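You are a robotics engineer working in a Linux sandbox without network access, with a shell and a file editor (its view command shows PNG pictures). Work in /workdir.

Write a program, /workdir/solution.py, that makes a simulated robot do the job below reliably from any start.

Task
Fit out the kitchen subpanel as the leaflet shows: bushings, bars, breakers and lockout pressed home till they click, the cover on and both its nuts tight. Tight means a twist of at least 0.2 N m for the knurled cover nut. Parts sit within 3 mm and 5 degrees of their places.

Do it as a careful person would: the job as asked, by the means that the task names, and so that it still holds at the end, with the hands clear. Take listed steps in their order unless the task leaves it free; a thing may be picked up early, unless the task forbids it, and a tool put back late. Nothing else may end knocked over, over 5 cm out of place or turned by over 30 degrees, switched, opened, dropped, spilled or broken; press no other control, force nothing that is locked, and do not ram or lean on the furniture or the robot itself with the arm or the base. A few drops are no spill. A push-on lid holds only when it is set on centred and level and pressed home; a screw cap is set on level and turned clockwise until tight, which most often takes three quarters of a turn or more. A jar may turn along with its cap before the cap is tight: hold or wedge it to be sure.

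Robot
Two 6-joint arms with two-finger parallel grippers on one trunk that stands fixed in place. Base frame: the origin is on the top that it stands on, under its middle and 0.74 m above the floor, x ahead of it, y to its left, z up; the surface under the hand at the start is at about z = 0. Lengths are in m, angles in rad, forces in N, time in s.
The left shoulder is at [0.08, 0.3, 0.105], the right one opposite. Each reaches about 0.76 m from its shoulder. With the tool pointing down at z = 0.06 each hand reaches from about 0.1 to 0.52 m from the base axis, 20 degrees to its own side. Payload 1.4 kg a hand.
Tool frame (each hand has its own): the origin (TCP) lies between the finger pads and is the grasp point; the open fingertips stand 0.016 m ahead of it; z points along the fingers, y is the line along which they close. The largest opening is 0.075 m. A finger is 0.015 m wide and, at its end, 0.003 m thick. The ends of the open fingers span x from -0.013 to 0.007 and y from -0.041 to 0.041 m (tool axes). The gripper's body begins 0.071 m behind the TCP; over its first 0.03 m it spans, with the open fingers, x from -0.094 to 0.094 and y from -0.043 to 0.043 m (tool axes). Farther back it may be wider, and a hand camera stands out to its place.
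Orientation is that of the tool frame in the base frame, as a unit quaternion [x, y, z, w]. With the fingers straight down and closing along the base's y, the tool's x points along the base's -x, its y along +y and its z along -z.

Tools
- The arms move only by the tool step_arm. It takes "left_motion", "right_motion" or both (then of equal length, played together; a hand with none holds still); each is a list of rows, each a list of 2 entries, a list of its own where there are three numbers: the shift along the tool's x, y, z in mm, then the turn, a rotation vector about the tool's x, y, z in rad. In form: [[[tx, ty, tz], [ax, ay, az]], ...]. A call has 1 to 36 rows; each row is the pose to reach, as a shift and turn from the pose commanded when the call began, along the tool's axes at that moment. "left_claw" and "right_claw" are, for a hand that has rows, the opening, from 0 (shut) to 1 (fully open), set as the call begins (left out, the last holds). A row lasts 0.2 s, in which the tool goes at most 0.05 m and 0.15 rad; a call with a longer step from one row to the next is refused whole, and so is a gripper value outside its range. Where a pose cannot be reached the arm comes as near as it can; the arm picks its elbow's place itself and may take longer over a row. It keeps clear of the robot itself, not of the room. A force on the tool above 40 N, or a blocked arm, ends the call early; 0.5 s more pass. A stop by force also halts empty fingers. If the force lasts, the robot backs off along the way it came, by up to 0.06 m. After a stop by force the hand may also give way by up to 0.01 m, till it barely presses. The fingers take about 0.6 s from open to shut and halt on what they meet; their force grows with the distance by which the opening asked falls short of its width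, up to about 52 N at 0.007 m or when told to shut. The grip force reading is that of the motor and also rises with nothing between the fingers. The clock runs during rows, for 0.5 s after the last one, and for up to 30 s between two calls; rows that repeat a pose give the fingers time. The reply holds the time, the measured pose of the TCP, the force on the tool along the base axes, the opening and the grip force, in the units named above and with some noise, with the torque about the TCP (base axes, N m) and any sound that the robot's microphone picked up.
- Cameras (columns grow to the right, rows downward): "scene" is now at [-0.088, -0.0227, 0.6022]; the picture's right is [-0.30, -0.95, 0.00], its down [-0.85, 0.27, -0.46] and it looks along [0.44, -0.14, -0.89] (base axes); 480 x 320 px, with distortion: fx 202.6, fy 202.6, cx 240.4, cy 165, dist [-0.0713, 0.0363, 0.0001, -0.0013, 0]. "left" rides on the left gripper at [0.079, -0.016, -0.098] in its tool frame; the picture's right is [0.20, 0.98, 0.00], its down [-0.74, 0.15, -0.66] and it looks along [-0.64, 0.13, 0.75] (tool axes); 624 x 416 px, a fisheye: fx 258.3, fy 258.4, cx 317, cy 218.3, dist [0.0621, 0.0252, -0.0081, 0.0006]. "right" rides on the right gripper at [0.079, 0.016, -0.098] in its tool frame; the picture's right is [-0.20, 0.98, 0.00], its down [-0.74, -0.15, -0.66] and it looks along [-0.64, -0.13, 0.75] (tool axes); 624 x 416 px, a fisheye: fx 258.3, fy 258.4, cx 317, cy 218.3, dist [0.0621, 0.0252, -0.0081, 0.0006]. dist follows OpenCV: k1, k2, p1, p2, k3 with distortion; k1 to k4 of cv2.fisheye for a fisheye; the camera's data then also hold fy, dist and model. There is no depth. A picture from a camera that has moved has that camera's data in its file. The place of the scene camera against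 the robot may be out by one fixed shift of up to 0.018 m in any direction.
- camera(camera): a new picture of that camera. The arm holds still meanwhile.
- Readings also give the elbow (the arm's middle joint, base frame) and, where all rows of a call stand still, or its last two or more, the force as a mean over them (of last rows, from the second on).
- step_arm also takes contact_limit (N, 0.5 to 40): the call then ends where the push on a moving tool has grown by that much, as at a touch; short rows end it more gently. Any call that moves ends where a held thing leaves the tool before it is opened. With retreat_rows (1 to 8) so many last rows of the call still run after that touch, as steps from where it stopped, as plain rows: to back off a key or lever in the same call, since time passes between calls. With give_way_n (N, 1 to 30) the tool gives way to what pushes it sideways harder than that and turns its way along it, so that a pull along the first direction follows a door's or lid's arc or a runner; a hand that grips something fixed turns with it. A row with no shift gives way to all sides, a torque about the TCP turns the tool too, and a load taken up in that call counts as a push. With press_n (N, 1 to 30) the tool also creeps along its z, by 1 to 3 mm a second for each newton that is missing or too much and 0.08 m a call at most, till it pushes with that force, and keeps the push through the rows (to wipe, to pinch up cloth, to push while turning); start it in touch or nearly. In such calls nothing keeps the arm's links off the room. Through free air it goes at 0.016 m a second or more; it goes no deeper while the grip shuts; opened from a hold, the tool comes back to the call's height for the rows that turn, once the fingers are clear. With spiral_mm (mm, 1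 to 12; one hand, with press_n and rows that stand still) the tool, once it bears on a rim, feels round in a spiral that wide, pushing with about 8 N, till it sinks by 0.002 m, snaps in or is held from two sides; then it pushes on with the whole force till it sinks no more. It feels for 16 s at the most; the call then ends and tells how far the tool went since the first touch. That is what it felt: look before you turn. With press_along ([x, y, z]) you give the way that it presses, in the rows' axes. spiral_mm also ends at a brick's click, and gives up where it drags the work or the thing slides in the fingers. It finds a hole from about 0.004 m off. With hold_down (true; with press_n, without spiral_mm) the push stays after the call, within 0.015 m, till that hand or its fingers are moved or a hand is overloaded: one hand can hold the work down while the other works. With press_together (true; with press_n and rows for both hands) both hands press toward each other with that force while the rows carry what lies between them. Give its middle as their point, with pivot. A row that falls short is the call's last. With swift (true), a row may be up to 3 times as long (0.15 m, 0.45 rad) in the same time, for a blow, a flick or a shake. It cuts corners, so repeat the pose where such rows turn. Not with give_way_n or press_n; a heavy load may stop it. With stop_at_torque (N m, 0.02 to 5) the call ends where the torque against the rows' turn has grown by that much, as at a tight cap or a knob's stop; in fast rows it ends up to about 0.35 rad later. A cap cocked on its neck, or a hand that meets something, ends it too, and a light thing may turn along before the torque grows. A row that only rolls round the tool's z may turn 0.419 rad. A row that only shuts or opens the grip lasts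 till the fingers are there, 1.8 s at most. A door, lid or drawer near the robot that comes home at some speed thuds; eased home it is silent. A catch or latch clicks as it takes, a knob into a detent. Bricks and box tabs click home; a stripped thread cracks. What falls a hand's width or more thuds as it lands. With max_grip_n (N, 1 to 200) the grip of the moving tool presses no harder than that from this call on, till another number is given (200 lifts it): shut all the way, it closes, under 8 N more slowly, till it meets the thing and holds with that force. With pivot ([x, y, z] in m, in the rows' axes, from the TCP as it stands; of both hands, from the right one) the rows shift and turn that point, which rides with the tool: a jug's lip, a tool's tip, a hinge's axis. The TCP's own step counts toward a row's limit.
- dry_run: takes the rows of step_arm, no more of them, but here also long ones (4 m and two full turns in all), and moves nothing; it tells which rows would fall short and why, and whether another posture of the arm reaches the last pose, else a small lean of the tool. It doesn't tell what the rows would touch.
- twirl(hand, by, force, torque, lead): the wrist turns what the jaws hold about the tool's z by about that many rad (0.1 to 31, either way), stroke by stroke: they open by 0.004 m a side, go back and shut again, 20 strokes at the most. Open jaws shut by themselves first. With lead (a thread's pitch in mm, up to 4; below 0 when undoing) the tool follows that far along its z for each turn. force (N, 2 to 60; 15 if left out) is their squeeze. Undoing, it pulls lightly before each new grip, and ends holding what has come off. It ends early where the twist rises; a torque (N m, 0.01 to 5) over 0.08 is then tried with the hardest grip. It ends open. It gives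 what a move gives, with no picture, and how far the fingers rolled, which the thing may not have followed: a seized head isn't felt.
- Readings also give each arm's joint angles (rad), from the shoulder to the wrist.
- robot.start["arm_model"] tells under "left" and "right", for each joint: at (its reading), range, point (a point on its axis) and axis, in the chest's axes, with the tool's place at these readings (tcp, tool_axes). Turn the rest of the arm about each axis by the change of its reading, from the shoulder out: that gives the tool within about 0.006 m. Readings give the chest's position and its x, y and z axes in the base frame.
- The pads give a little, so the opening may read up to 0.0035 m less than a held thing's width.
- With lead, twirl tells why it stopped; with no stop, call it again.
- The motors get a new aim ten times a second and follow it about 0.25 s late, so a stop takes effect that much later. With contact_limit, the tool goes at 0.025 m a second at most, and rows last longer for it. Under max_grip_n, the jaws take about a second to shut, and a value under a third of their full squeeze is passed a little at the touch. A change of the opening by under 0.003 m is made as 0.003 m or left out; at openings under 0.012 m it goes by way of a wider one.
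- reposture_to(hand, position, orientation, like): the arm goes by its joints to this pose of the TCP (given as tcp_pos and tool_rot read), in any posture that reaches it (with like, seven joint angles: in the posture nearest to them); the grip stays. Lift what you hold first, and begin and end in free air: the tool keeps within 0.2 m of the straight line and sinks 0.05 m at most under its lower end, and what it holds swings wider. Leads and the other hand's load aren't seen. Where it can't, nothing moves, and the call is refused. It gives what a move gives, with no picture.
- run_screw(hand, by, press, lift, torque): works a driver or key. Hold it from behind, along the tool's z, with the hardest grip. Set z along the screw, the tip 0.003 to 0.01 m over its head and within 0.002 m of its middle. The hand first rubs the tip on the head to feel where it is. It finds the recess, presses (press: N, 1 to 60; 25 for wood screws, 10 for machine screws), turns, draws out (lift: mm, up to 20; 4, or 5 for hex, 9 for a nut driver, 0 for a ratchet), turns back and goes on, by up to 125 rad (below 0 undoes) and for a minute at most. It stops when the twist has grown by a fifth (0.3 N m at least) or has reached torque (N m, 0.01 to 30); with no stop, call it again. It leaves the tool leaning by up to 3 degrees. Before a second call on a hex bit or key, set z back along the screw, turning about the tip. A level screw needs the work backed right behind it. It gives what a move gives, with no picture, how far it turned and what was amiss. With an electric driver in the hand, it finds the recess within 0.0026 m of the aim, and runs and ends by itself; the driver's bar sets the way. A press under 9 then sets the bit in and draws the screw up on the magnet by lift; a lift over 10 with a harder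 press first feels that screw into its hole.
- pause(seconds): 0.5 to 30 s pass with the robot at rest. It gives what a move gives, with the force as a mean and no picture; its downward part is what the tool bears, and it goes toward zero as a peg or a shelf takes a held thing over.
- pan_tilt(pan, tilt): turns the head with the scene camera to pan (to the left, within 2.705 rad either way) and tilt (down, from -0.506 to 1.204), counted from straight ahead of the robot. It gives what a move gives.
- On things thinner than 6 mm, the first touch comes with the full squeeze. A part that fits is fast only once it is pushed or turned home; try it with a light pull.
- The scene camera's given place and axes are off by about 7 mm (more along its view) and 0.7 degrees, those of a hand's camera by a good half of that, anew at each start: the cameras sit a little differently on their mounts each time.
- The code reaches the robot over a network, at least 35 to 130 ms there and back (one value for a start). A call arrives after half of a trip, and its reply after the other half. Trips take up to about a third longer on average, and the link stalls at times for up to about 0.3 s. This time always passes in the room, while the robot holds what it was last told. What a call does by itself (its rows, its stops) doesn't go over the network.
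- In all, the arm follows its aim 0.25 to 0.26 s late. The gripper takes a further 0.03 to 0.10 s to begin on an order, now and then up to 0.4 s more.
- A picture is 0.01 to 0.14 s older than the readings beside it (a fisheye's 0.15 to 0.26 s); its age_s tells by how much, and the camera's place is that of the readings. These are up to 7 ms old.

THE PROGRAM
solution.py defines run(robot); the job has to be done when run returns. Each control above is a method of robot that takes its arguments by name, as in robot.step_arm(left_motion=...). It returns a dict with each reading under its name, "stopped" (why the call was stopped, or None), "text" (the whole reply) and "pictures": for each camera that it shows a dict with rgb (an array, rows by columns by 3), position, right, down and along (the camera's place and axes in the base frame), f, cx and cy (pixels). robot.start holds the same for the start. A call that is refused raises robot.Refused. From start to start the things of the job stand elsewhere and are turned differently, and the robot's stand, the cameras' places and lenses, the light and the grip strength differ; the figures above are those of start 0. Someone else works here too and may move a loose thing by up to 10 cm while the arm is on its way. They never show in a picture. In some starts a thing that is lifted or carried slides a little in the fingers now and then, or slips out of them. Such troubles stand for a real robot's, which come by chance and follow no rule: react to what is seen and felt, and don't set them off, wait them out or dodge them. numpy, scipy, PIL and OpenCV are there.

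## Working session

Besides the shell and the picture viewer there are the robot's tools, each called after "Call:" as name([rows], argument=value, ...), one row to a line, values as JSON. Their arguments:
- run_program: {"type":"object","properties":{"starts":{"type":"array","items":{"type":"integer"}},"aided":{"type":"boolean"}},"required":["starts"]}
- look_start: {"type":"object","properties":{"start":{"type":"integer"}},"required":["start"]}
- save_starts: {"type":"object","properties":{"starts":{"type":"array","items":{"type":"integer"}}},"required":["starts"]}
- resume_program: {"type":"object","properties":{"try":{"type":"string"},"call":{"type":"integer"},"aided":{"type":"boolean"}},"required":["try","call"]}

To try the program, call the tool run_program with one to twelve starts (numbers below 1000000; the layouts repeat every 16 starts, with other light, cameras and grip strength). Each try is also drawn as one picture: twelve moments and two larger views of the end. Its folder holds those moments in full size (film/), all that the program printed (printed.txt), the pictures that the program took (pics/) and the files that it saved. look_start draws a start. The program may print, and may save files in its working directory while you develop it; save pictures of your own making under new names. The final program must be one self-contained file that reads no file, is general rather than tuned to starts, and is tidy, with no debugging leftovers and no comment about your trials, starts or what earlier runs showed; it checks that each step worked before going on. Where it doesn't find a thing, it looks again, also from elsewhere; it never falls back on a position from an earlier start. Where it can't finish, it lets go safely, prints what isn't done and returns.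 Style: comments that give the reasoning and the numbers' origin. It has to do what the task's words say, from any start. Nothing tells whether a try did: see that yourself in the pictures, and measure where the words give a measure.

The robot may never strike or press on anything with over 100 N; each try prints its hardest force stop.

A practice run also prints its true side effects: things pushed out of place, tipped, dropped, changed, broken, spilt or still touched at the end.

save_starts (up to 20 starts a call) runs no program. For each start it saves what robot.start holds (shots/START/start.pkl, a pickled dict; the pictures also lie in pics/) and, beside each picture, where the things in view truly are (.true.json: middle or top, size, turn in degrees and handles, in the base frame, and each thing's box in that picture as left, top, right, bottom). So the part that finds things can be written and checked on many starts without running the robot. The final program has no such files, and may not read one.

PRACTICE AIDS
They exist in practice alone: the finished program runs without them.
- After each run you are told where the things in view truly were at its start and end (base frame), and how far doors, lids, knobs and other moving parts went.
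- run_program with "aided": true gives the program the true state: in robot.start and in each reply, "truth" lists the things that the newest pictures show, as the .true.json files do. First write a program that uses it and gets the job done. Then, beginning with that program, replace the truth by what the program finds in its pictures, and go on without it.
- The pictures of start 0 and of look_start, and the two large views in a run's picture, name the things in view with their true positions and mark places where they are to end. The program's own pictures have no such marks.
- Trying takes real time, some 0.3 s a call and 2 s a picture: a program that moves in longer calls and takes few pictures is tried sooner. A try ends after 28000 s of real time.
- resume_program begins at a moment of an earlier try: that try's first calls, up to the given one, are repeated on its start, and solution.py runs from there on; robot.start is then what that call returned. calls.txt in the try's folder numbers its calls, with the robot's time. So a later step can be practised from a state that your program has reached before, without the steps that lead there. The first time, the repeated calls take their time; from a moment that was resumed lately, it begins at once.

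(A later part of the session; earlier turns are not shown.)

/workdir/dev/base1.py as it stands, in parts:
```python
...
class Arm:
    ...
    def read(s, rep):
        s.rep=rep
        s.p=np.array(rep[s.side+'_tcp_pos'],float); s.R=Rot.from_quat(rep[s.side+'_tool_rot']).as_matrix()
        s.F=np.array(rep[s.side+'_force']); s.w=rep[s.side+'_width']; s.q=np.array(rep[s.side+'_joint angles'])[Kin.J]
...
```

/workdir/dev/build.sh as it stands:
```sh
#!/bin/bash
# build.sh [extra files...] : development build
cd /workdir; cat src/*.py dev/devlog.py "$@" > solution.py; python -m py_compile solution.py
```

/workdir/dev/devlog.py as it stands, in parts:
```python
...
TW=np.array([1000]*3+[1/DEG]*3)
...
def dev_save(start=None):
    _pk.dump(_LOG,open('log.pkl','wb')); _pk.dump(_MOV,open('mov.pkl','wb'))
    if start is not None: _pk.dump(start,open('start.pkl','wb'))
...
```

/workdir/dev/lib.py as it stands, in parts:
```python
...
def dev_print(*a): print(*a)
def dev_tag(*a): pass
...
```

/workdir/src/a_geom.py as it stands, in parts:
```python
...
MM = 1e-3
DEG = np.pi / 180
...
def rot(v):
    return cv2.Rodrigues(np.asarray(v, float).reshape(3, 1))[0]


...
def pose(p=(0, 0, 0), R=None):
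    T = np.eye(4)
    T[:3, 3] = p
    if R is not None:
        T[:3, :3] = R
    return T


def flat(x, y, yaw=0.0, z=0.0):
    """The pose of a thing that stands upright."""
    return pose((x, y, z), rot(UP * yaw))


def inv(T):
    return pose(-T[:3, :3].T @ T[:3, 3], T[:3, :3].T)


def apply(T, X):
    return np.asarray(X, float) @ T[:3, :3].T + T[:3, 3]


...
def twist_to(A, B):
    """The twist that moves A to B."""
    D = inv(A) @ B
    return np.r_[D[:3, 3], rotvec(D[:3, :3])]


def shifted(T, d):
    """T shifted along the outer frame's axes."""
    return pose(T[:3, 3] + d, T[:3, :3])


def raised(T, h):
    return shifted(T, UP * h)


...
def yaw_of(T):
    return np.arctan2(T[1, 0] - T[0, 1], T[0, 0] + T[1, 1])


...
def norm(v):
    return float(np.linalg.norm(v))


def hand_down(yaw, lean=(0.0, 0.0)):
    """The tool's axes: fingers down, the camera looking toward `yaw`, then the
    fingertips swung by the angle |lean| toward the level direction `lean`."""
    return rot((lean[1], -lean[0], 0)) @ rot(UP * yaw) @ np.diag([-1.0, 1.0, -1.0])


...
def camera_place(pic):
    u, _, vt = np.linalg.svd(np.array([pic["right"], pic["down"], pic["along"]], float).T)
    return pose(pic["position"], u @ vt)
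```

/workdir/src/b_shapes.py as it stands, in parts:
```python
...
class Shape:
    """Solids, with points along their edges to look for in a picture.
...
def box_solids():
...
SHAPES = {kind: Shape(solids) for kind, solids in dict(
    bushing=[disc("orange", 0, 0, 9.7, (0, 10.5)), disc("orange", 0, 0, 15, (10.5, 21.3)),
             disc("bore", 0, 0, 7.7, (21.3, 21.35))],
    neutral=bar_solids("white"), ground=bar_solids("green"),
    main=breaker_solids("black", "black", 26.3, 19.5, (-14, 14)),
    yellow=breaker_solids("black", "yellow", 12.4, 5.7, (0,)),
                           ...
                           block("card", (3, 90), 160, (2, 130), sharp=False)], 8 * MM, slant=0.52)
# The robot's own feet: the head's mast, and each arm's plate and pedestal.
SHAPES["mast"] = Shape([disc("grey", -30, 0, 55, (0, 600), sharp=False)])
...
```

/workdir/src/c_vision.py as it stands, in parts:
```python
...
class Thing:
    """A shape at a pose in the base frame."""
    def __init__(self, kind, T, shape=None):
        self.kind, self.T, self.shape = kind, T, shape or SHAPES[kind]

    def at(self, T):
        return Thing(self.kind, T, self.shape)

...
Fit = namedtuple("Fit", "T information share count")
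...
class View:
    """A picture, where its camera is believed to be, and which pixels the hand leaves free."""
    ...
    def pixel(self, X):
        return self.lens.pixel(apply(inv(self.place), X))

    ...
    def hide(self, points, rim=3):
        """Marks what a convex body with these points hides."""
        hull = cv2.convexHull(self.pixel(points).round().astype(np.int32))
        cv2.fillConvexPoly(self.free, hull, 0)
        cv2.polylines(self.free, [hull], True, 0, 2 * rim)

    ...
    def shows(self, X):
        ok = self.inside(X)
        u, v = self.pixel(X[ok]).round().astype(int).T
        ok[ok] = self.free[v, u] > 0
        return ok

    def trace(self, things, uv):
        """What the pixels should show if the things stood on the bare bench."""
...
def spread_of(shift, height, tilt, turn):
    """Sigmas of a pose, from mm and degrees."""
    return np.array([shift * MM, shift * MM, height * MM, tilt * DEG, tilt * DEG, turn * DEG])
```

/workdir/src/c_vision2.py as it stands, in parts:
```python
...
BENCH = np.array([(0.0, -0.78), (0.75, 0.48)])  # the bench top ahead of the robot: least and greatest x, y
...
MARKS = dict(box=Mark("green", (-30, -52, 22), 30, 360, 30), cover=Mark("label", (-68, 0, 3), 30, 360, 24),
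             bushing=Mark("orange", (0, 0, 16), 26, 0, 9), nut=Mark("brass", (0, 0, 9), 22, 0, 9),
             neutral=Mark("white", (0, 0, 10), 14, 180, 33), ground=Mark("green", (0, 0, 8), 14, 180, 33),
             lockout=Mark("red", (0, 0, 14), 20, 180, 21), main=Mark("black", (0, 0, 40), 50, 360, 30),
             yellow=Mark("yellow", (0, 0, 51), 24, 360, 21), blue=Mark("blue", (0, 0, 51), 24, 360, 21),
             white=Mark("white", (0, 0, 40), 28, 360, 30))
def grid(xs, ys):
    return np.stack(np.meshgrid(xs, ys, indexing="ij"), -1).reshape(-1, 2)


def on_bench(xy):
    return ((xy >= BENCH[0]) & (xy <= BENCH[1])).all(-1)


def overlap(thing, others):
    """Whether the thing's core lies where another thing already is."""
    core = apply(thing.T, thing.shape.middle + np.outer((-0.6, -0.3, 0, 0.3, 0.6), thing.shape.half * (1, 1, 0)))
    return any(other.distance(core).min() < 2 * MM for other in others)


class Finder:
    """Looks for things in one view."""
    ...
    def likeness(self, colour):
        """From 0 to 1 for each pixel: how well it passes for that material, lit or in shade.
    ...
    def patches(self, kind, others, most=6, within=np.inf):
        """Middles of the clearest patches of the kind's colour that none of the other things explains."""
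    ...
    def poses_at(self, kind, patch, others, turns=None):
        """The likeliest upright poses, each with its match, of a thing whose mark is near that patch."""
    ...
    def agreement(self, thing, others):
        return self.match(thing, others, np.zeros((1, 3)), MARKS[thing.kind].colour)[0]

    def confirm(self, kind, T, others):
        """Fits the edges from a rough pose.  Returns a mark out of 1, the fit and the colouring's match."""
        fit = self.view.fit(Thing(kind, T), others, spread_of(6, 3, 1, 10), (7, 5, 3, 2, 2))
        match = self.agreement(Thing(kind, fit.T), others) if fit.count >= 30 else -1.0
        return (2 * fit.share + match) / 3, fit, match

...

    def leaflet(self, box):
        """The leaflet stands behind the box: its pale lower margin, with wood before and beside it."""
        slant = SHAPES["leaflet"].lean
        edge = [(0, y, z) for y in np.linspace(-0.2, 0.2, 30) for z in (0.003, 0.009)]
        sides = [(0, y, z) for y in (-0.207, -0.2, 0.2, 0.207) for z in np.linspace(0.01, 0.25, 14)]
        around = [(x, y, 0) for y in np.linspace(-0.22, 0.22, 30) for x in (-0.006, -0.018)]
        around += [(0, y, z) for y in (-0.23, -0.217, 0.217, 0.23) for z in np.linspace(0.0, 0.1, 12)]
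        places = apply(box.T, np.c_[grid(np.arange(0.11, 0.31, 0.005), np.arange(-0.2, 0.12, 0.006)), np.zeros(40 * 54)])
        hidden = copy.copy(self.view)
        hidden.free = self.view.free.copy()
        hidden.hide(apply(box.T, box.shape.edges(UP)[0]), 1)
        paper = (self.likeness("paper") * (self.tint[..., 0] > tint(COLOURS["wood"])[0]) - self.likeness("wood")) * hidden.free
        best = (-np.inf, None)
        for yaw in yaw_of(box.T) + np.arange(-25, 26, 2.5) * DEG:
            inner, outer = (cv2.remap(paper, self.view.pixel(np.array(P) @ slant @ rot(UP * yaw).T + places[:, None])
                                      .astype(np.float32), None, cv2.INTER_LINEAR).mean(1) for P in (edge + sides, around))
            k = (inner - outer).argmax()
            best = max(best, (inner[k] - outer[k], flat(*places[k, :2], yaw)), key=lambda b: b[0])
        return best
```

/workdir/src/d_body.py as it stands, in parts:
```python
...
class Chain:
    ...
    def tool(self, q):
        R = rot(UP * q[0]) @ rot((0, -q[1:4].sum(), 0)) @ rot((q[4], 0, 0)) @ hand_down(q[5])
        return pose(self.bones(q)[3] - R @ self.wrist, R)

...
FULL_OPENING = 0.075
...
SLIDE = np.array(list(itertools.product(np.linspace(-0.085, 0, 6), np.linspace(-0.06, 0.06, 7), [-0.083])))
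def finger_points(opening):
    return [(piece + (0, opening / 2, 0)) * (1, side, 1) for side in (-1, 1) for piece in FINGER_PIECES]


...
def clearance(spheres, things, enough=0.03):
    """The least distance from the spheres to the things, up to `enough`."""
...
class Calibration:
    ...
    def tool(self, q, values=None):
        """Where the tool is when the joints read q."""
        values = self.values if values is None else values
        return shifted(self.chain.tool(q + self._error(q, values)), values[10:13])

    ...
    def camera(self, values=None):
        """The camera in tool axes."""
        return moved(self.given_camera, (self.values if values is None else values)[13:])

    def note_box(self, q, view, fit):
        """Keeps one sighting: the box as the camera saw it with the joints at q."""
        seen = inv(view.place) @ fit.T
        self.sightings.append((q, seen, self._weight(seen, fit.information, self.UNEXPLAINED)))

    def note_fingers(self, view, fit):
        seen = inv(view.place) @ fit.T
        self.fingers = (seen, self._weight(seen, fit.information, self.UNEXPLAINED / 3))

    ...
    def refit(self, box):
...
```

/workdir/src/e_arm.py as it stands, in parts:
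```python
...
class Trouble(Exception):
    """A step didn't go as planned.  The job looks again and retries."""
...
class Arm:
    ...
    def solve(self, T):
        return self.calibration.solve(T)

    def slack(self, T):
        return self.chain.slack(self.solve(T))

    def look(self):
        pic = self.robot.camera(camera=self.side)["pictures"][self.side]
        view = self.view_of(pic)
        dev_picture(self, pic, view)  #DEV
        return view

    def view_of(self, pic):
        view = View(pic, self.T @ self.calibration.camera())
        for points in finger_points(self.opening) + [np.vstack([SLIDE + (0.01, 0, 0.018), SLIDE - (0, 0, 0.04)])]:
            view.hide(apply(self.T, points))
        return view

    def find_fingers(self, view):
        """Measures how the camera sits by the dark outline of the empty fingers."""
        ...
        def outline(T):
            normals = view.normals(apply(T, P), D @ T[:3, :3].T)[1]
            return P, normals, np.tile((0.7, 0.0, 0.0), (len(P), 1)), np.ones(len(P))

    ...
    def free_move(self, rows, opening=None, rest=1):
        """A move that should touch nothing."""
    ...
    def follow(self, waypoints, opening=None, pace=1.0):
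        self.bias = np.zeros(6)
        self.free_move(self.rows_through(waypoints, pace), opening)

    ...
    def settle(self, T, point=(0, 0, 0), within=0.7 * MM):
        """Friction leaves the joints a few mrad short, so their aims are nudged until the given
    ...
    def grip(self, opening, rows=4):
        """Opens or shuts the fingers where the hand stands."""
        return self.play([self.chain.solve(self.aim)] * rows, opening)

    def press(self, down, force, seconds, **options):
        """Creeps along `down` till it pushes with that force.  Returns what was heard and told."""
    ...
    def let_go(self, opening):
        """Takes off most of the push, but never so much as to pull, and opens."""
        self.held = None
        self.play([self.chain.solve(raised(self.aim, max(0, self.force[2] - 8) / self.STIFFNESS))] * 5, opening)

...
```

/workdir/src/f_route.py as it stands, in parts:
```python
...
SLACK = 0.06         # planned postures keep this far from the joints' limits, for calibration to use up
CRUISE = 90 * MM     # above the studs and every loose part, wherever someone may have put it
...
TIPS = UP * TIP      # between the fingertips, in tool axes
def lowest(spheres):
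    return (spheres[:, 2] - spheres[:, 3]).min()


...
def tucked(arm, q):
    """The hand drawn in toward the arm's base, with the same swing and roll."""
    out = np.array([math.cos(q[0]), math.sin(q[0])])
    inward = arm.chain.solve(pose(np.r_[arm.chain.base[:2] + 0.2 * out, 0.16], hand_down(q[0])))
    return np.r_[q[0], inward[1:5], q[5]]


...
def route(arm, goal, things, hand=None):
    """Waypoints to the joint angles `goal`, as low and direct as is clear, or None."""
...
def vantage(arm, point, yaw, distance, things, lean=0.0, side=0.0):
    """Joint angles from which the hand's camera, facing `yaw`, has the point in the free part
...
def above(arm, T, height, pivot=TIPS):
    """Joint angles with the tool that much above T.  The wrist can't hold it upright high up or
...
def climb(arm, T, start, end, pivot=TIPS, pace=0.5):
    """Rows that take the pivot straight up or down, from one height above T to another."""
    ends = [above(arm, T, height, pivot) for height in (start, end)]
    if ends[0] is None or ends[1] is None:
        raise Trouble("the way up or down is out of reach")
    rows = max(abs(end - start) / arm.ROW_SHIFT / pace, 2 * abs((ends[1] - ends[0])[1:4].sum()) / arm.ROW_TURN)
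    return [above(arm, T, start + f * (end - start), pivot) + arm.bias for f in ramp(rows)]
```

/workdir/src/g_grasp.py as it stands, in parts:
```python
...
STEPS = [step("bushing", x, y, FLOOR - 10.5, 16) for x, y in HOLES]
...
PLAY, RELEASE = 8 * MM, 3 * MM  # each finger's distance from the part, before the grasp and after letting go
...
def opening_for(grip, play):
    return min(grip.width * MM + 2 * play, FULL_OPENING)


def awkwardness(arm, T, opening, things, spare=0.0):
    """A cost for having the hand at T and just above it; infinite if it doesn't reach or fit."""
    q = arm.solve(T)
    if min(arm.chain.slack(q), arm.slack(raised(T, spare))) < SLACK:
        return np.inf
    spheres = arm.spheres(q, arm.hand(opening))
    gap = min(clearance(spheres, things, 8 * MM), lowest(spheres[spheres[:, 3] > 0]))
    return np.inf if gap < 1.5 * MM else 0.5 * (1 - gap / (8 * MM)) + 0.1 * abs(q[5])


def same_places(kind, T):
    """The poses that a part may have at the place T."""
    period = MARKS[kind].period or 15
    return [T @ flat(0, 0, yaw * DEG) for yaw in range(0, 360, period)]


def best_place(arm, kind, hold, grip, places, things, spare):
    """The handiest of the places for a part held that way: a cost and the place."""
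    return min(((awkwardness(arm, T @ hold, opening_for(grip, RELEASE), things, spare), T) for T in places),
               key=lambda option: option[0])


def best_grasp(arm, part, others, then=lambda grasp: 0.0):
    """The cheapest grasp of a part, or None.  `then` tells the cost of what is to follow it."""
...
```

```bash
cd /workdir && cat > src/h_world.py <<'EOF'


# ----------------------------------------------------------------------------
# What is known about the bench.
# ----------------------------------------------------------------------------

NEAR = 0.42  # beyond this distance from a hand's camera a part is too few pixels to trust


def upright(T):
    return flat(T[0, 3], T[1, 3], yaw_of(T), T[2, 3])


class World:
    def __init__(self, arms):
        self.robot_parts = [Thing("mast", np.eye(4))] + [Thing("pedestal", pose(arm.chain.base)) for arm in arms]
        self.box = self.leaflet = None
        self.fitted, self.loose = [], []  # the steps done, and the parts that stand about

    def fixed(self):
        return [thing for thing in (self.box, self.leaflet) if thing] + self.robot_parts

    def things(self, but=None):
        return self.fixed() + [part for part in self.loose if part is not but]

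    def of_kind(self, kind):
        return [part for part in self.loose if part.kind == kind]

    def add_to_box(self, done):
        """From now on the part counts as a piece of the box."""
        self.fitted.append(done)
        solids = [s._replace(lo=s.lo + step.seat[:3, 3], hi=s.hi + step.seat[:3, 3])
                  for step in self.fitted for s in SHAPES[step.kind].solids]
        self.box = Thing("box", self.box.T, Shape(box_solids() + solids, 4 * MM))

    def missing(self, held=()):
        """The kinds of which fewer are known than the job still needs."""
        kinds = [step.kind for step in STEPS if not any(step is done for done in self.fitted)]
        # The gaudy kinds first: once known, they can't be taken for pale or dark ones.
        order = ("yellow", "blue", "bushing", "lockout", "ground", "cover", "white", "main", "neutral", "nut")
        return [kind for kind in order if len(self.of_kind(kind)) + held.count(kind) < kinds.count(kind)]

    def first_sight_of_box(self, view, turns):
        """The best fit of the box in a view whose camera may be centimetres and degrees off."""
        finder, best = Finder(view), Fit(None, None, 0.0, 0)
        guesses = [g for patch in finder.patches("box", [], 3) for g in finder.poses_at("box", patch, [], turns)]
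        mark = pose(np.array(MARKS["box"].middle) * MM)
        for _, T in sorted(guesses, key=lambda guess: -guess[0])[:3]:
            if not view.lens.fisheye:
                fits = [view.fit(Thing("box", T), [], spread_of(15, 2, 0.7, 5), (4, 3, 2, 2))]
            else:
                starts = [T @ mark @ pose(R=rot(np.array(tilt) * DEG)) @ inv(mark)
                          for tilt in ((0, 0, 0), (4, 0, 0), (-4, 0, 0), (0, 4, 0), (0, -4, 0))]
                fits = (view.fit(Thing("box", S), [], spread_of(20, 15, 5, 5), (16, 16, 12, 8, 5, 3, 2, 2)) for S in starts)
            for fit in fits:
                if fit.count > 150 and fit.share > best.share:
                    best = fit
                if best.share > 0.62:
                    return best
        return best if best.share > 0.5 else None

    def see_box(self, arm, view, held=()):
        """Where the box seems to be in this view, which also goes into the arm's calibration."""
        for reaches in ((8, 5, 3, 2, 2), (20, 14, 10, 6, 4, 2, 2)):
            fit = view.fit(self.box, self.things()[1:] + list(held), spread_of(6, 6, 1.5, 1.5), reaches)
            dev_print("    box", round(fit.share, 2), fit.count, (twist_to(self.box.T, fit.T) * TW).round(1))  #DEV
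            if fit.share > 0.5 and fit.count > 100:
                arm.calibration.note_box(arm.q, view, fit)
                return fit.T
        return None

    def update(self, view, held=()):
        """Refits the loose parts in view, forgets those that are gone and seeks those not known."""
        finder, eye, held = Finder(view), view.place[:3, 3], list(held)
        if self.leaflet:
            fit = view.fit(self.leaflet, self.things()[:1] + self.loose, spread_of(8, 2, 0.3, 2), (8, 5, 3, 2))
            if fit.share > 0.5 and fit.count > 30 and norm(self.leaflet.middle - eye) < NEAR:
                self.leaflet.T = upright(fit.T)
        for part in sorted(self.loose, key=lambda part: norm(part.middle - eye)):
            distance, others = norm(part.middle - eye), self.things(part) + held
            if distance > NEAR or len(view.outline(part, others)[0]) < 40:
                continue
            mark, fit = finder.refind(part, others)
            dev_print("    see", part.kind, round(mark, 2), round(fit.share, 2), fit.count, round(distance, 2), (twist_to(part.T, fit.T) * TW).round(1)) if mark < 0.6 or distance < 0.21 else 0  #DEV
            if mark > 0.5:
                part.T, part.seen_in = upright(fit.T), view
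            elif mark < 0.35:
                self.loose.remove(part)
        for kind in self.missing([thing.kind for thing in held]):
            for part in finder.search(kind, self.things() + held, NEAR):
                if kind in self.missing([thing.kind for thing in held]):
                    part.T, part.seen_in = upright(part.T), view
                    self.loose.append(part)
                    dev_print("    new", kind, part.T[:3, 3].round(3), round(yaw_of(part.T) / DEG))  #DEV
EOF
python - <<'EOF'
p='/workdir/src/c_vision2.py'; s=open(p).read()
a=s.index('    def confirm('); b=s.index('    def leaflet(')
s=s[:a]+'''    def confirm(self, kind, T, others, reaches=(7, 5, 3, 2, 2)):
        """Fits the edges from a rough pose.  Returns a mark out of 1 for edges and colouring, and the fit."""
        fit = self.view.fit(Thing(kind, T), others, spread_of(6, 3, 1, 10), reaches)
        match = self.agreement(Thing(kind, fit.T), others) if fit.count >= 30 else 0.0
        return (2 * fit.share + match) / 3 * np.clip(match / 0.25, 0, 1), fit

    def best_of(self, kind, poses, others):
        best = max((self.confirm(kind, T, others) for T in poses), key=lambda tried: tried[0], default=(0.0, None))
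        if MARKS[kind].period == 360 and kind != "cover" and 0.3 < best[0] < 0.8:  # its ends differ only in detail
            best = max(best, self.confirm(kind, best[1].T @ flat(0, 0, np.pi), others), key=lambda tried: tried[0])
        return best

    def refind(self, thing, others):
        """The mark and fit of a known thing.  From one posture to the next it seems to move some mm."""
        best = self.best_of(thing.kind, [thing.T], others)
        if best[0] < 0.65:
            mark = MARKS[thing.kind]
            turns = yaw_of(thing.T) + (np.array([-12, 0, 12]) * DEG if mark.period else np.zeros(1))
            poses = [T for _, T in self.poses_at(thing.kind, apply(thing.T, np.array(mark.middle) * MM), others, turns)]
            best = max(best, self.best_of(thing.kind, poses, others), key=lambda tried: tried[0])
        return best

    def search(self, kind, others, within):
        """The things of that kind that show, apart from the other things, the best first."""
        found = []
        for patch in self.patches(kind, others, within=within):
            around = others + [thing for _, thing in found]
            mark, fit = self.best_of(kind, [T for match, T in self.poses_at(kind, patch, around) if match > 0.05], around)
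            if mark > 0.56 and fit.count >= 45 and not overlap(Thing(kind, fit.T), around):
                found.append((mark, Thing(kind, fit.T)))
        return [thing for _, thing in sorted(found, key=lambda f: -f[0])]

'''+s[b:]
s=s.replace("return any(other.distance(core).min() < 2 * MM for other in others)",'''return any(other.distance(core).min() < (15 if other.kind == "leaflet" else 2) * MM for other in others)''')
open(p,'w').write(s)
p='/workdir/src/c_vision.py'; s=open(p).read()
s=s.replace('''        self.kind, self.T, self.shape = kind, T, shape or SHAPES[kind]
''','''        self.kind, self.T, self.shape = kind, T, shape or SHAPES[kind]
        self.seen_in = None  # the view that its pose comes from
''')
open(p,'w').write(s)
EOF
cat > src/i_job.py <<'EOF'


# ----------------------------------------------------------------------------
# Getting to know the place.
# ----------------------------------------------------------------------------

# Views of the box that exercise every joint: the point looked at (mm, box axes), the way the
# camera faces (degrees), its distance (m), and the hand's lean outward and sideways.
CALIBRATION_VIEWS = dict(
    right=[(-10, 0, 0, 0.27, 0, 0), (-10, 0, 85, 0.25, 0, 0), (0, 0, 30, 0.26, 0.5, 0.25), (-30, -30, -45, 0.22, 0, 0)],
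    left=[(0, 30, -60, 0.28, 0, 0), (0, 30, -110, 0.26, 0, 0), (0, 40, -10, 0.26, 0, 0), (-20, 20, -55, 0.3, 0.6, 0.2)])
PARKED_SWING = dict(right=-60 * DEG, left=40 * DEG)  # out of the other arm's way and of the scene camera's
CELLS = np.c_[grid(*(np.arange(a + 0.02, b, 0.02) for a, b in BENCH.T))]
CELLS = np.c_[CELLS, np.full(len(CELLS), 0.01)]


class Explorer:
    def __init__(self, robot):
        self.robot = robot
        self.right, self.left = self.arms = Arm(robot, "right"), Arm(robot, "left")
        self.world = World(self.arms)
        self.out = None  # the arm that is at work; the other one is parked

    def obstacles(self, arm, but=None):
        other = self.left if arm is self.right else self.right
        return self.world.things(but) + [Thing("parked arm", flat(*other.chain.base[:2], PARKED_SWING[other.side]))]

    def parked(self, arm):
        return tucked(arm, np.r_[PARKED_SWING[arm.side], np.zeros(5)])

    def go(self, arm, goal, opening=None, but=None):
        """Through the air to the joint angles `goal`."""
        if self.out not in (None, arm):
            self.go(self.out, self.parked(self.out))
        self.out = arm
        hand = arm.hand(max(arm.opening, opening or 0), arm.held)
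        way = None if goal is None else route(arm, goal, self.obstacles(arm, but), hand)
        if way is None:
            raise Trouble(f"no clear way for the {arm.side} arm")
        arm.follow(way, opening, 0.6 if arm.held else 1.0)

    def scene_view(self, pan, tilt):
        self.robot.pan_tilt(pan=pan, tilt=tilt)
        pic = self.robot.camera(camera="scene")["pictures"]["scene"]
        return View(pic, camera_place(pic))

    def find_box(self):
        """The box and the leaflet, roughly, from the head.  Returns the view that showed them."""
        pic = self.robot.start["pictures"]["scene"]
        others = (self.scene_view(pan, tilt) for tilt in (1.1, 0.85) for pan in (-0.5, 0.0, 0.5))
        for view in itertools.chain([View(pic, camera_place(pic))], others):
            fit = self.world.first_sight_of_box(view, np.arange(-42, 43, 6) * DEG)
            if fit:
                self.world.box = Thing("box", flat(*fit.T[:2, 3], yaw_of(fit.T)))
                self.world.leaflet = Thing("leaflet", Finder(view).leaflet(self.world.box)[1])
                return view
        raise Trouble("the box isn't to be seen")

    def calibrate(self, arm):
        world, calibration = self.world, arm.calibration
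        view, fit = arm.find_fingers(arm.view_of(self.robot.start["pictures"][arm.side]))
        dev_print(arm.side, "fingers", fit.share)  #DEV
        if fit.share > 0.6:
            calibration.note_fingers(view, fit)
            calibration.refit(world.box.T)
        views = CALIBRATION_VIEWS[arm.side]
        for k, (x, y, yaw, distance, lean, side) in enumerate(views * 2):
            if k >= len(views) and len(calibration.sightings) >= 3:
                return
            point, distance = apply(world.box.T, (x * MM, y * MM, 0.02)), distance + 0.02 * (k >= len(views))
            goal = vantage(arm, point, yaw_of(world.box.T) + yaw * DEG, distance, self.obstacles(arm), lean, side)
            if goal is None:
                continue
            self.go(arm, goal)
            view = arm.look()
            if not calibration.sightings or world.see_box(arm, view) is None:
                fit = world.first_sight_of_box(view, yaw_of(world.box.T) + np.arange(-12, 13, 3) * DEG)
                dev_print("    first sight", fit and (round(fit.share, 2), twist_to(world.box.T, fit.T) * TW))  #DEV
                if fit:
                    calibration.note_box(arm.q, view, fit)
            calibration.refit(world.box.T)
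        if len(calibration.sightings) < 2:
            raise Trouble(f"the {arm.side} hand's camera doesn't find the box")

    def get_ready(self):
        world = self.world
        scene = self.find_box()
        dev_tag("cal")  #DEV
        self.out = self.left
        self.calibrate(self.right)
        # The arm tells better than the head where the box is, so all that the head saw moves along.
        shift = self.right.calibration.values[10:13] * (1, 1, 0)
        self.right.calibration.values[10:13] -= shift
        world.box.T, world.leaflet.T, scene.place = (shifted(T, -shift) for T in (world.box.T, world.leaflet.T, scene.place))
        self.calibrate(self.left)
        # The hands look first where the head sees something that is neither wood nor known.
        interest, shown = np.full(len(CELLS), 0.3), scene.shows(CELLS)
        uv = scene.pixel(CELLS[shown])
        wood = cv2.erode(Finder(scene).likeness("wood"), np.ones((5, 5)))[tuple(uv.round().astype(int).T[::-1])]
        interest[shown] = np.where(scene.trace(world.fixed(), uv).thing < 0, 1.03 - np.clip(2 * wood, 0, 1), 0.1)
        self.survey(interest, world.missing, 16)

    def stations(self, arm):
        """Places to look at the bench from, each with the cells that it shows well."""
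        pic = self.robot.start["pictures"][arm.side]
        for swing, radius, turn in itertools.product(np.arange(-80, 61, 14) * DEG, (0.17, 0.3, 0.43, 0.56), (0, -0.8, 0.8)):
            point = arm.chain.base + (radius * math.cos(swing), radius * math.sin(swing), 0.02)
            q = vantage(arm, point, swing + turn, 0.26, self.obstacles(arm)) if on_bench(point[:2]) else None
            if q is not None:
                view = arm.view_of(pic, q)
                shown = view.shows(CELLS) & (np.linalg.norm(CELLS - view.place[:3, 3], axis=1) < 0.34)
                shown[shown] = view.trace(self.world.fixed(), view.pixel(CELLS[shown])).thing < 0
                yield arm, q, shown

    def survey(self, interest, wanted, most):
        """Looks from wherever most of the interesting cells show, till nothing is wanted any more."""
        dev_tag("survey")  #DEV
        stations = [station for arm in self.arms if not arm.held for station in self.stations(arm)]
        for _ in range(most):
            if not wanted() or not stations:
                return
            gains = [interest[shown].sum() / (1 + 0.3 * abs(q[0] - arm.q[0]) + 0.3 * abs(q[5]) + 1.5 * (arm is not self.out))
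                     for arm, q, shown in stations]
            arm, q, shown = stations.pop(int(np.argmax(gains)))
            try:
                self.go(arm, q, FULL_OPENING)
            except Trouble:
                continue
            self.world.update(arm.look())
            interest[shown] *= 0.2
            dev_print("survey", arm.side, q.round(2), "missing", self.world.missing())  #DEV
EOF
cat > src/j_job.py <<'EOF'


# ----------------------------------------------------------------------------
# Doing the job.
# ----------------------------------------------------------------------------

FERRY_COST = 0.45  # a part set down and taken again is as bad as a grasp that leans by this much


class Job(Explorer):
    def cost_of_fitting(self, step):
        """For the right hand: a function from a grasp to the cost of fitting the part with it."""
        known, places = {}, same_places(step.kind, self.world.box.T @ step.seat)

        def cost(grasp):
            hold = grasp.hold if MARKS[step.kind].period else flat(0, 0, -yaw_of(grasp.hold @ pose(R=hand_down(0)))) @ grasp.hold
            key = (grasp.grip, tuple(hold.round(4).ravel()))
            if key not in known:
                too_slanted = step.kind == "nut" and hold[2, 2] > -0.999  # it is turned about the tool's z
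                known[key] = np.inf if too_slanted else best_place(
                    self.right, step.kind, hold, grasp.grip, places, self.obstacles(self.right), step.stops[-1])[0]
            return known[key]
        return cost

    def pick(self, arm, part, then):
        """Looks from high up and again from just above, since the part may have been moved; grips and lifts."""
        dev_tag("pick")  #DEV
        grasp, height = None, None
        for _ in range(5):
            before = part.T
            if grasp is None:
                grasp, height = best_grasp(arm, part, self.obstacles(arm, part), then), None
                if grasp is None:
                    raise Trouble(f"the {part.kind} can't be gripped where it is")
            T, opening = part.T @ grasp.reach, opening_for(grasp.grip, PLAY)
            high = CRUISE - grasp.grip.low * MM
            low = high if high < 55 * MM else (grasp.grip.top - grasp.grip.low + 14) * MM
            if height is None:
                self.go(arm, above(arm, T, high), opening)
                height = high
            else:
                arm.free_move(climb(arm, T, height, low))
                height = low
            view = arm.look()
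            self.world.update(view)
            if part.seen_in is not view:
                raise Trouble(f"the {part.kind} isn't where it was")
            if not MARKS[part.kind].period:
                part.T = flat(*part.T[:2, 3], yaw_of(before), part.T[2, 3])
            shift = twist_to(before, part.T)
            dev_print("  pick", part.kind, round(height / MM), (shift * TW).round(1), "cost", round(grasp.cost, 2), arm.q.round(2))  #DEV
            if norm(shift[:3]) > 15 * MM or abs(shift[5]) > 10 * DEG \
                    or awkwardness(arm, part.T @ grasp.reach, opening, self.obstacles(arm, part), margin=0.5) == np.inf:
                grasp = None
            elif height == low:
                break
        else:
            raise Trouble(f"the {part.kind} doesn't stay put")
        T, start = part.T @ grasp.reach, (grasp.grip.top - grasp.grip.low + 4) * MM
        arm.free_move(climb(arm, T, height, start), rest=0)
        arm.settle(arm.calibration.tool(above(arm, T, start)), TIPS, 1.2 * MM)
        arm.free_move(climb(arm, T, start, 0, pace=0.3), rest=0)
        arm.settle(T, TIPS, 1.0 * MM)
        dev_print("  at grasp", (twist_to(T, arm.T) * TW).round(1), arm.force)  #DEV
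        arm.grip(0.0, 5)
        dev_print("  gripped", round(arm.opening / MM, 1), grasp.grip.width, (twist_to(T, arm.T) * TW).round(1), arm.force)  #DEV
        if not self.holds(arm, grasp.grip):
            arm.grip(opening)
            arm.free_move(climb(arm, T, 0, high))
            raise Trouble(f"the fingers missed the {part.kind}")
        self.world.loose.remove(part)
        arm.held = Thing(part.kind, inv(grasp.hold) @ flat(0, 0, 0, (part.T[2, 3] - (arm.T @ inv(grasp.reach))[2, 3])))
        return grasp

    @staticmethod
    def holds(arm, grip):
        return -4.5 * MM < arm.opening - grip.width * MM < 2.5 * MM  # the pads give by up to 3.5 mm

    def see_held(self, arm, view):
        """Measures how the part sits in the fingers.  It can slide along the pads and turn between them."""
        held, others = arm.held, self.world.things()
        spread = np.abs(np.kron(np.eye(2), held.T[:3, :3].T)) @ np.r_[np.array([3, 1, 3]) * MM, np.array([1, 3, 1]) * DEG]
        fit = view.fit(held.at(arm.T @ held.T), others, spread, (10, 6, 4, 2, 2))
        dev_print("    held", round(fit.share, 2), fit.count, (twist_to(arm.T @ held.T, fit.T) * TW).round(1), round(arm.opening / MM, 1))  #DEV
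        if fit.share < 0.45:
            raise Trouble(f"the {held.kind} isn't seen in the fingers")
        held.T = inv(arm.T) @ fit.T

    def align(self, step, grasp):
        """Brings the held part to just above its seat.  One picture shows both it and the box, so
        what is left of the calibration's error drops out.  Returns where the seat seems to be."""
        arm, world = self.right, self.world
        dev_tag("align")  #DEV
        places = same_places(step.kind, world.box.T @ step.seat)
        cost, seat = best_place(arm, step.kind, inv(arm.held.T), grasp.grip, places, self.obstacles(arm), step.stops[-1], margin=0.3)
        if cost == np.inf:
            raise Trouble(f"the {step.kind} can't be fitted as it is held")
        in_box, height = inv(world.box.T) @ seat, step.stops[0]
        self.go(arm, above(arm, seat @ inv(arm.held.T), height, arm.held.T[:3, 3]))
        for stop in step.stops:
            for attempt in range(4):
                foot = arm.held.T[:3, 3]
                if attempt or stop != height:
                    arm.free_move(climb(arm, seat @ inv(arm.held.T), height, stop, foot, 0.3), rest=0)
                    height = stop
                    arm.settle(arm.calibration.tool(above(arm, seat @ inv(arm.held.T), stop, foot)), foot)
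                view = arm.look()
                if not self.holds(arm, grasp.grip):
                    raise Trouble(f"the {step.kind} has slipped out")
                self.see_held(arm, view)
                box = world.see_box(arm, view, [arm.held.at(arm.T @ arm.held.T)])
                if box is None:
                    raise Trouble("the box isn't seen")
                seat = box @ in_box
                off = twist_to(raised(seat, stop), arm.T @ arm.held.T)
                dev_print("  align", step.kind, round(stop / MM), (off * TW).round(1), arm.q.round(2))  #DEV
                if norm(off[:2]) < (1.5 if stop == step.stops[-1] else 4) * MM:
                    break
            arm.settle(arm.calibration.tool(above(arm, seat @ inv(arm.held.T), stop, arm.held.T[:3, 3])), arm.held.T[:3, 3], 0.5 * MM)
        return seat

    def push_home(self, step, seat):
        arm = self.right
        dev_tag("press")  #DEV
        for force, seconds in ((5, 2.0), (15, 1.0), (22, 1.0), (30, 1.4)):
            told = arm.press(-seat[:3, 2], force, seconds)
            dev_print("  press", force, (twist_to(seat, arm.T @ arm.held.T) * TW).round(1), arm.force, round(arm.opening / MM, 1))  #DEV
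            if "click" in told or step.kind in ("cover", "nut"):
                break
        arm.look()  #DEV

    def back_off(self, arm, opening):
        T = arm.T
        arm.let_go(opening)
        arm.free_move(climb(arm, T, 0, max(25 * MM, CRUISE + 5 * MM - apply(T, TIPS)[2])))

    def fit_part(self, step):
        world, then = self.world, self.cost_of_fitting(step)
        if not world.of_kind(step.kind):
            self.survey(np.ones(len(CELLS)), lambda: not world.of_kind(step.kind), 10)
        plans = [(grasp.cost, k) for k, part in enumerate(world.of_kind(step.kind))
                 if (grasp := best_grasp(self.right, part, self.obstacles(self.right, part), then))]
        if not plans:
            raise Trouble("needs ferry")
        part = world.of_kind(step.kind)[min(plans)[1]]
        grasp = self.pick(self.right, part, then)
        seat = self.align(step, grasp)
        self.push_home(step, seat)
        self.back_off(self.right, opening_for(grasp.grip, RELEASE))
        dev_tag("check")  #DEV
        view = self.right.look()
        box = world.see_box(self.right, view, [Thing(step.kind, seat)])
        fit = view.fit(Thing(step.kind, box @ step.seat), [world.box.at(box)], spread_of(3, 4, 2, 3), (8, 5, 3, 2))
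        dev_print("  check", round(fit.share, 2), fit.count, (twist_to(box @ step.seat, fit.T) * TW).round(1))  #DEV
        world.add_to_box(step)
        self.right.calibration.refit(world.box.T)
EOF
python - <<'EOF'
p='/workdir/src/g_grasp.py'; s=open(p).read()
a=s.index('def awkwardness'); b=s.index('def same_places')
s=s[:a]+'''def awkwardness(arm, T, opening, things, spare=0.0, margin=1.0):
    """A cost for having the hand at T and `spare` above it; infinite if it doesn't reach or fit.
    A plan keeps the full margins, so that there is a part of them left when it is carried out."""
    q = arm.solve(T)
    if min(arm.chain.slack(q), arm.slack(raised(T, spare))) < SLACK * max(margin, 0.55):
        return np.inf
    spheres = arm.spheres(q, arm.hand(opening))
    gap = min(clearance(spheres, things, 8 * MM), lowest(spheres[spheres[:, 3] > 0]))
    return np.inf if gap < 1.5 * MM * margin else 0.5 * (1 - gap / (8 * MM)) + 0.1 * abs(q[5])


'''+s[b:]
s=s.replace("def best_place(arm, kind, hold, grip, places, things, spare):","def best_place(arm, kind, hold, grip, places, things, spare, margin=1.0):").replace("opening_for(grip, RELEASE), things, spare), T)","opening_for(grip, RELEASE), things, spare, margin), T)")
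open(p,'w').write(s)
p='/workdir/src/e_arm.py'; s=open(p).read()
s=s.replace('''    def view_of(self, pic):
        view = View(pic, self.T @ self.calibration.camera())
        for points in finger_points(self.opening) + [np.vstack([SLIDE + (0.01, 0, 0.018), SLIDE - (0, 0, 0.04)])]:
            view.hide(apply(self.T, points))
''','''    def view_of(self, pic, q=None):
        """The picture as taken from here, or as it would be with the joints at q and the fingers open."""
        T, opening = (self.T, self.opening) if q is None else (self.calibration.tool(q), FULL_OPENING)
        view = View(pic, T @ self.calibration.camera())
        for points in finger_points(opening) + [np.vstack([SLIDE + (0.01, 0, 0.018), SLIDE - (0, 0, 0.04)])]:
            view.hide(apply(T, points))
''')
open(p,'w').write(s)
EOF
cat > dev/e6.py <<'EOF'
import traceback
def run(robot):
    job=Job(robot); _JOB[0]=job; job.dev_things=lambda: job.world.things()
    try:
        job.get_ready()
        for k in (0,1,6,7,8,16):
            stp=STEPS[k]; dev_print('=====',k,stp.kind)
            try: job.fit_part(stp)
            except Trouble as t:
                dev_print('TROUBLE',t)
                if job.right.held: break
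    except Exception: dev_print(traceback.format_exc())
    finally: dev_save(robot.start)
EOF
dev/build.sh dev/e6.py && echo ok
```

```text
ok
```

Call:
run_program(starts=[3,7])

```text
start 3: the program ran to its end; ended at 273 s after 179 calls; force stops 1, the hardest at 40 N; side effects: none; picture: runs/008_start3/film.png
truly, at the start (base frame, m): subpanel cover middle [0.279, 0.16, 0.015], turned -79.0 degrees; cable bushing middle [0.199, -0.358, 0.011], turned -83.0 degrees; cable bushing middle [0.172, -0.46, 0.011], turned -80.0 degrees; cable bushing middle [0.241, -0.462, 0.011], turned -70.0 degrees; cable bushing middle [0.17, -0.535, 0.011], turned -72.0 degrees; white neutral bar middle [0.456, -0.031, 0.011], turned -124.0 degrees; green ground bar middle [0.46, 0.202, 0.011], turned -90.0 degrees; wide main breaker middle [0.471, -0.376, 0.034], turned -97.0 degrees; yellow topped breaker middle [0.323, -0.524, 0.034], turned -87.0 degrees; blue topped breaker middle [0.351, -0.394, 0.034], turned -115.0 degrees; white topped breaker middle [0.418, -0.603, 0.034], turned -129.0 degrees; yellow topped breaker middle [0.476, -0.479, 0.034], turned -66.0 degrees; yellow topped breaker middle [0.322, -0.596, 0.034], turned -89.0 degrees; blue topped breaker middle [0.338, -0.449, 0.034], turned -91.0 degrees; knurled cover nut middle [0.554, 0.054, 0.007], turned -120.0 degrees; knurled cover nut middle [0.649, 0.005, 0.007], turned -60.0 degrees
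truly, at the end (base frame, m): subpanel cover middle [0.279, 0.16, 0.015], turned -79.0 degrees; cable bushing middle [0.172, -0.46, 0.011], turned -80.0 degrees; cable bushing middle [0.262, -0.17, 0.018], turned 6.0 degrees; cable bushing middle [0.262, -0.11, 0.019], turned -47.0 degrees; white neutral bar middle [0.456, -0.031, 0.011], turned -124.0 degrees; green ground bar middle [0.46, 0.202, 0.011], turned -90.0 degrees; wide main breaker middle [0.375, -0.116, 0.054], turned -90.0 degrees; yellow topped breaker middle [0.323, -0.524, 0.034], turned -87.0 degrees; blue topped breaker middle [0.351, -0.394, 0.034], turned -115.0 degrees; white topped breaker middle [0.418, -0.603, 0.034], turned -129.0 degrees; yellow topped breaker middle [0.476, -0.479, 0.034], turned -66.0 degrees; yellow topped breaker middle [0.375, -0.158, 0.06], turned -90.0 degrees; blue topped breaker middle [0.338, -0.449, 0.034], turned -91.0 degrees; knurled cover nut middle [0.554, 0.054, 0.007], turned -120.0 degrees; knurled cover nut middle [0.649, 0.005, 0.007], turned -60.0 degrees; handle lockout middle [0.365, -0.116, 0.086], turned -90.0 degrees

start 7: the program ran to its end; ended at 284 s after 187 calls; force stops 0; side effects: none; picture: runs/008_start7/film.png
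truly, at the start (base frame, m): subpanel cover middle [0.287, 0.161, 0.015], turned -79.0 degrees; cable bushing middle [0.187, -0.324, 0.011], turned -74.0 degrees; cable bushing middle [0.144, -0.463, 0.011], turned -127.0 degrees; cable bushing middle [0.209, -0.536, 0.011], turned -109.0 degrees; cable bushing middle [0.146, -0.598, 0.011], turned -80.0 degrees; white neutral bar middle [0.459, 0.027, 0.011], turned -112.0 degrees; green ground bar middle [0.537, 0.121, 0.011], turned -69.0 degrees; wide main breaker middle [0.453, -0.392, 0.034], turned -79.0 degrees; yellow topped breaker middle [0.336, -0.531, 0.034], turned -101.0 degrees; blue topped breaker middle [0.328, -0.377, 0.034], turned -58.0 degrees; white topped breaker middle [0.455, -0.598, 0.034], turned -87.0 degrees; yellow topped breaker middle [0.47, -0.458, 0.034], turned -87.0 degrees; yellow topped breaker middle [0.433, -0.53, 0.034], turned -83.0 degrees; blue topped breaker middle [0.376, -0.47, 0.034], turned -95.0 degrees; knurled cover nut middle [0.595, -0.028, 0.007], turned -122.0 degrees; knurled cover nut middle [0.572, 0.05, 0.007], turned -102.0 degrees
truly, at the end (base frame, m): subpanel cover middle [0.287, 0.161, 0.015], turned -79.0 degrees; cable bushing middle [0.187, -0.324, 0.011], turned -74.0 degrees; cable bushing middle [0.144, -0.463, 0.011], turned -127.0 degrees; cable bushing middle [0.262, -0.17, 0.019], turned -37.0 degrees; cable bushing middle [0.262, -0.11, 0.018], turned -37.0 degrees; white neutral bar middle [0.459, 0.027, 0.011], turned -112.0 degrees; green ground bar middle [0.537, 0.121, 0.011], turned -69.0 degrees; wide main breaker middle [0.375, -0.116, 0.054], turned -90.0 degrees; yellow topped breaker middle [0.336, -0.531, 0.034],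 turned -101.0 degrees; blue topped breaker middle [0.328, -0.377, 0.034], turned -58.0 degrees; white topped breaker middle [0.455, -0.598, 0.034], turned -87.0 degrees; yellow topped breaker middle [0.471, -0.458, 0.034], turned -87.0 degrees; yellow topped breaker middle [0.433, -0.53, 0.034], turned -83.0 degrees; blue topped breaker middle [0.383, -0.186, 0.06], turned -89.0 degrees; knurled cover nut middle [0.595, -0.028, 0.007], turned -122.0 degrees; knurled cover nut middle [0.572, 0.05, 0.007], turned -102.0 degrees
```

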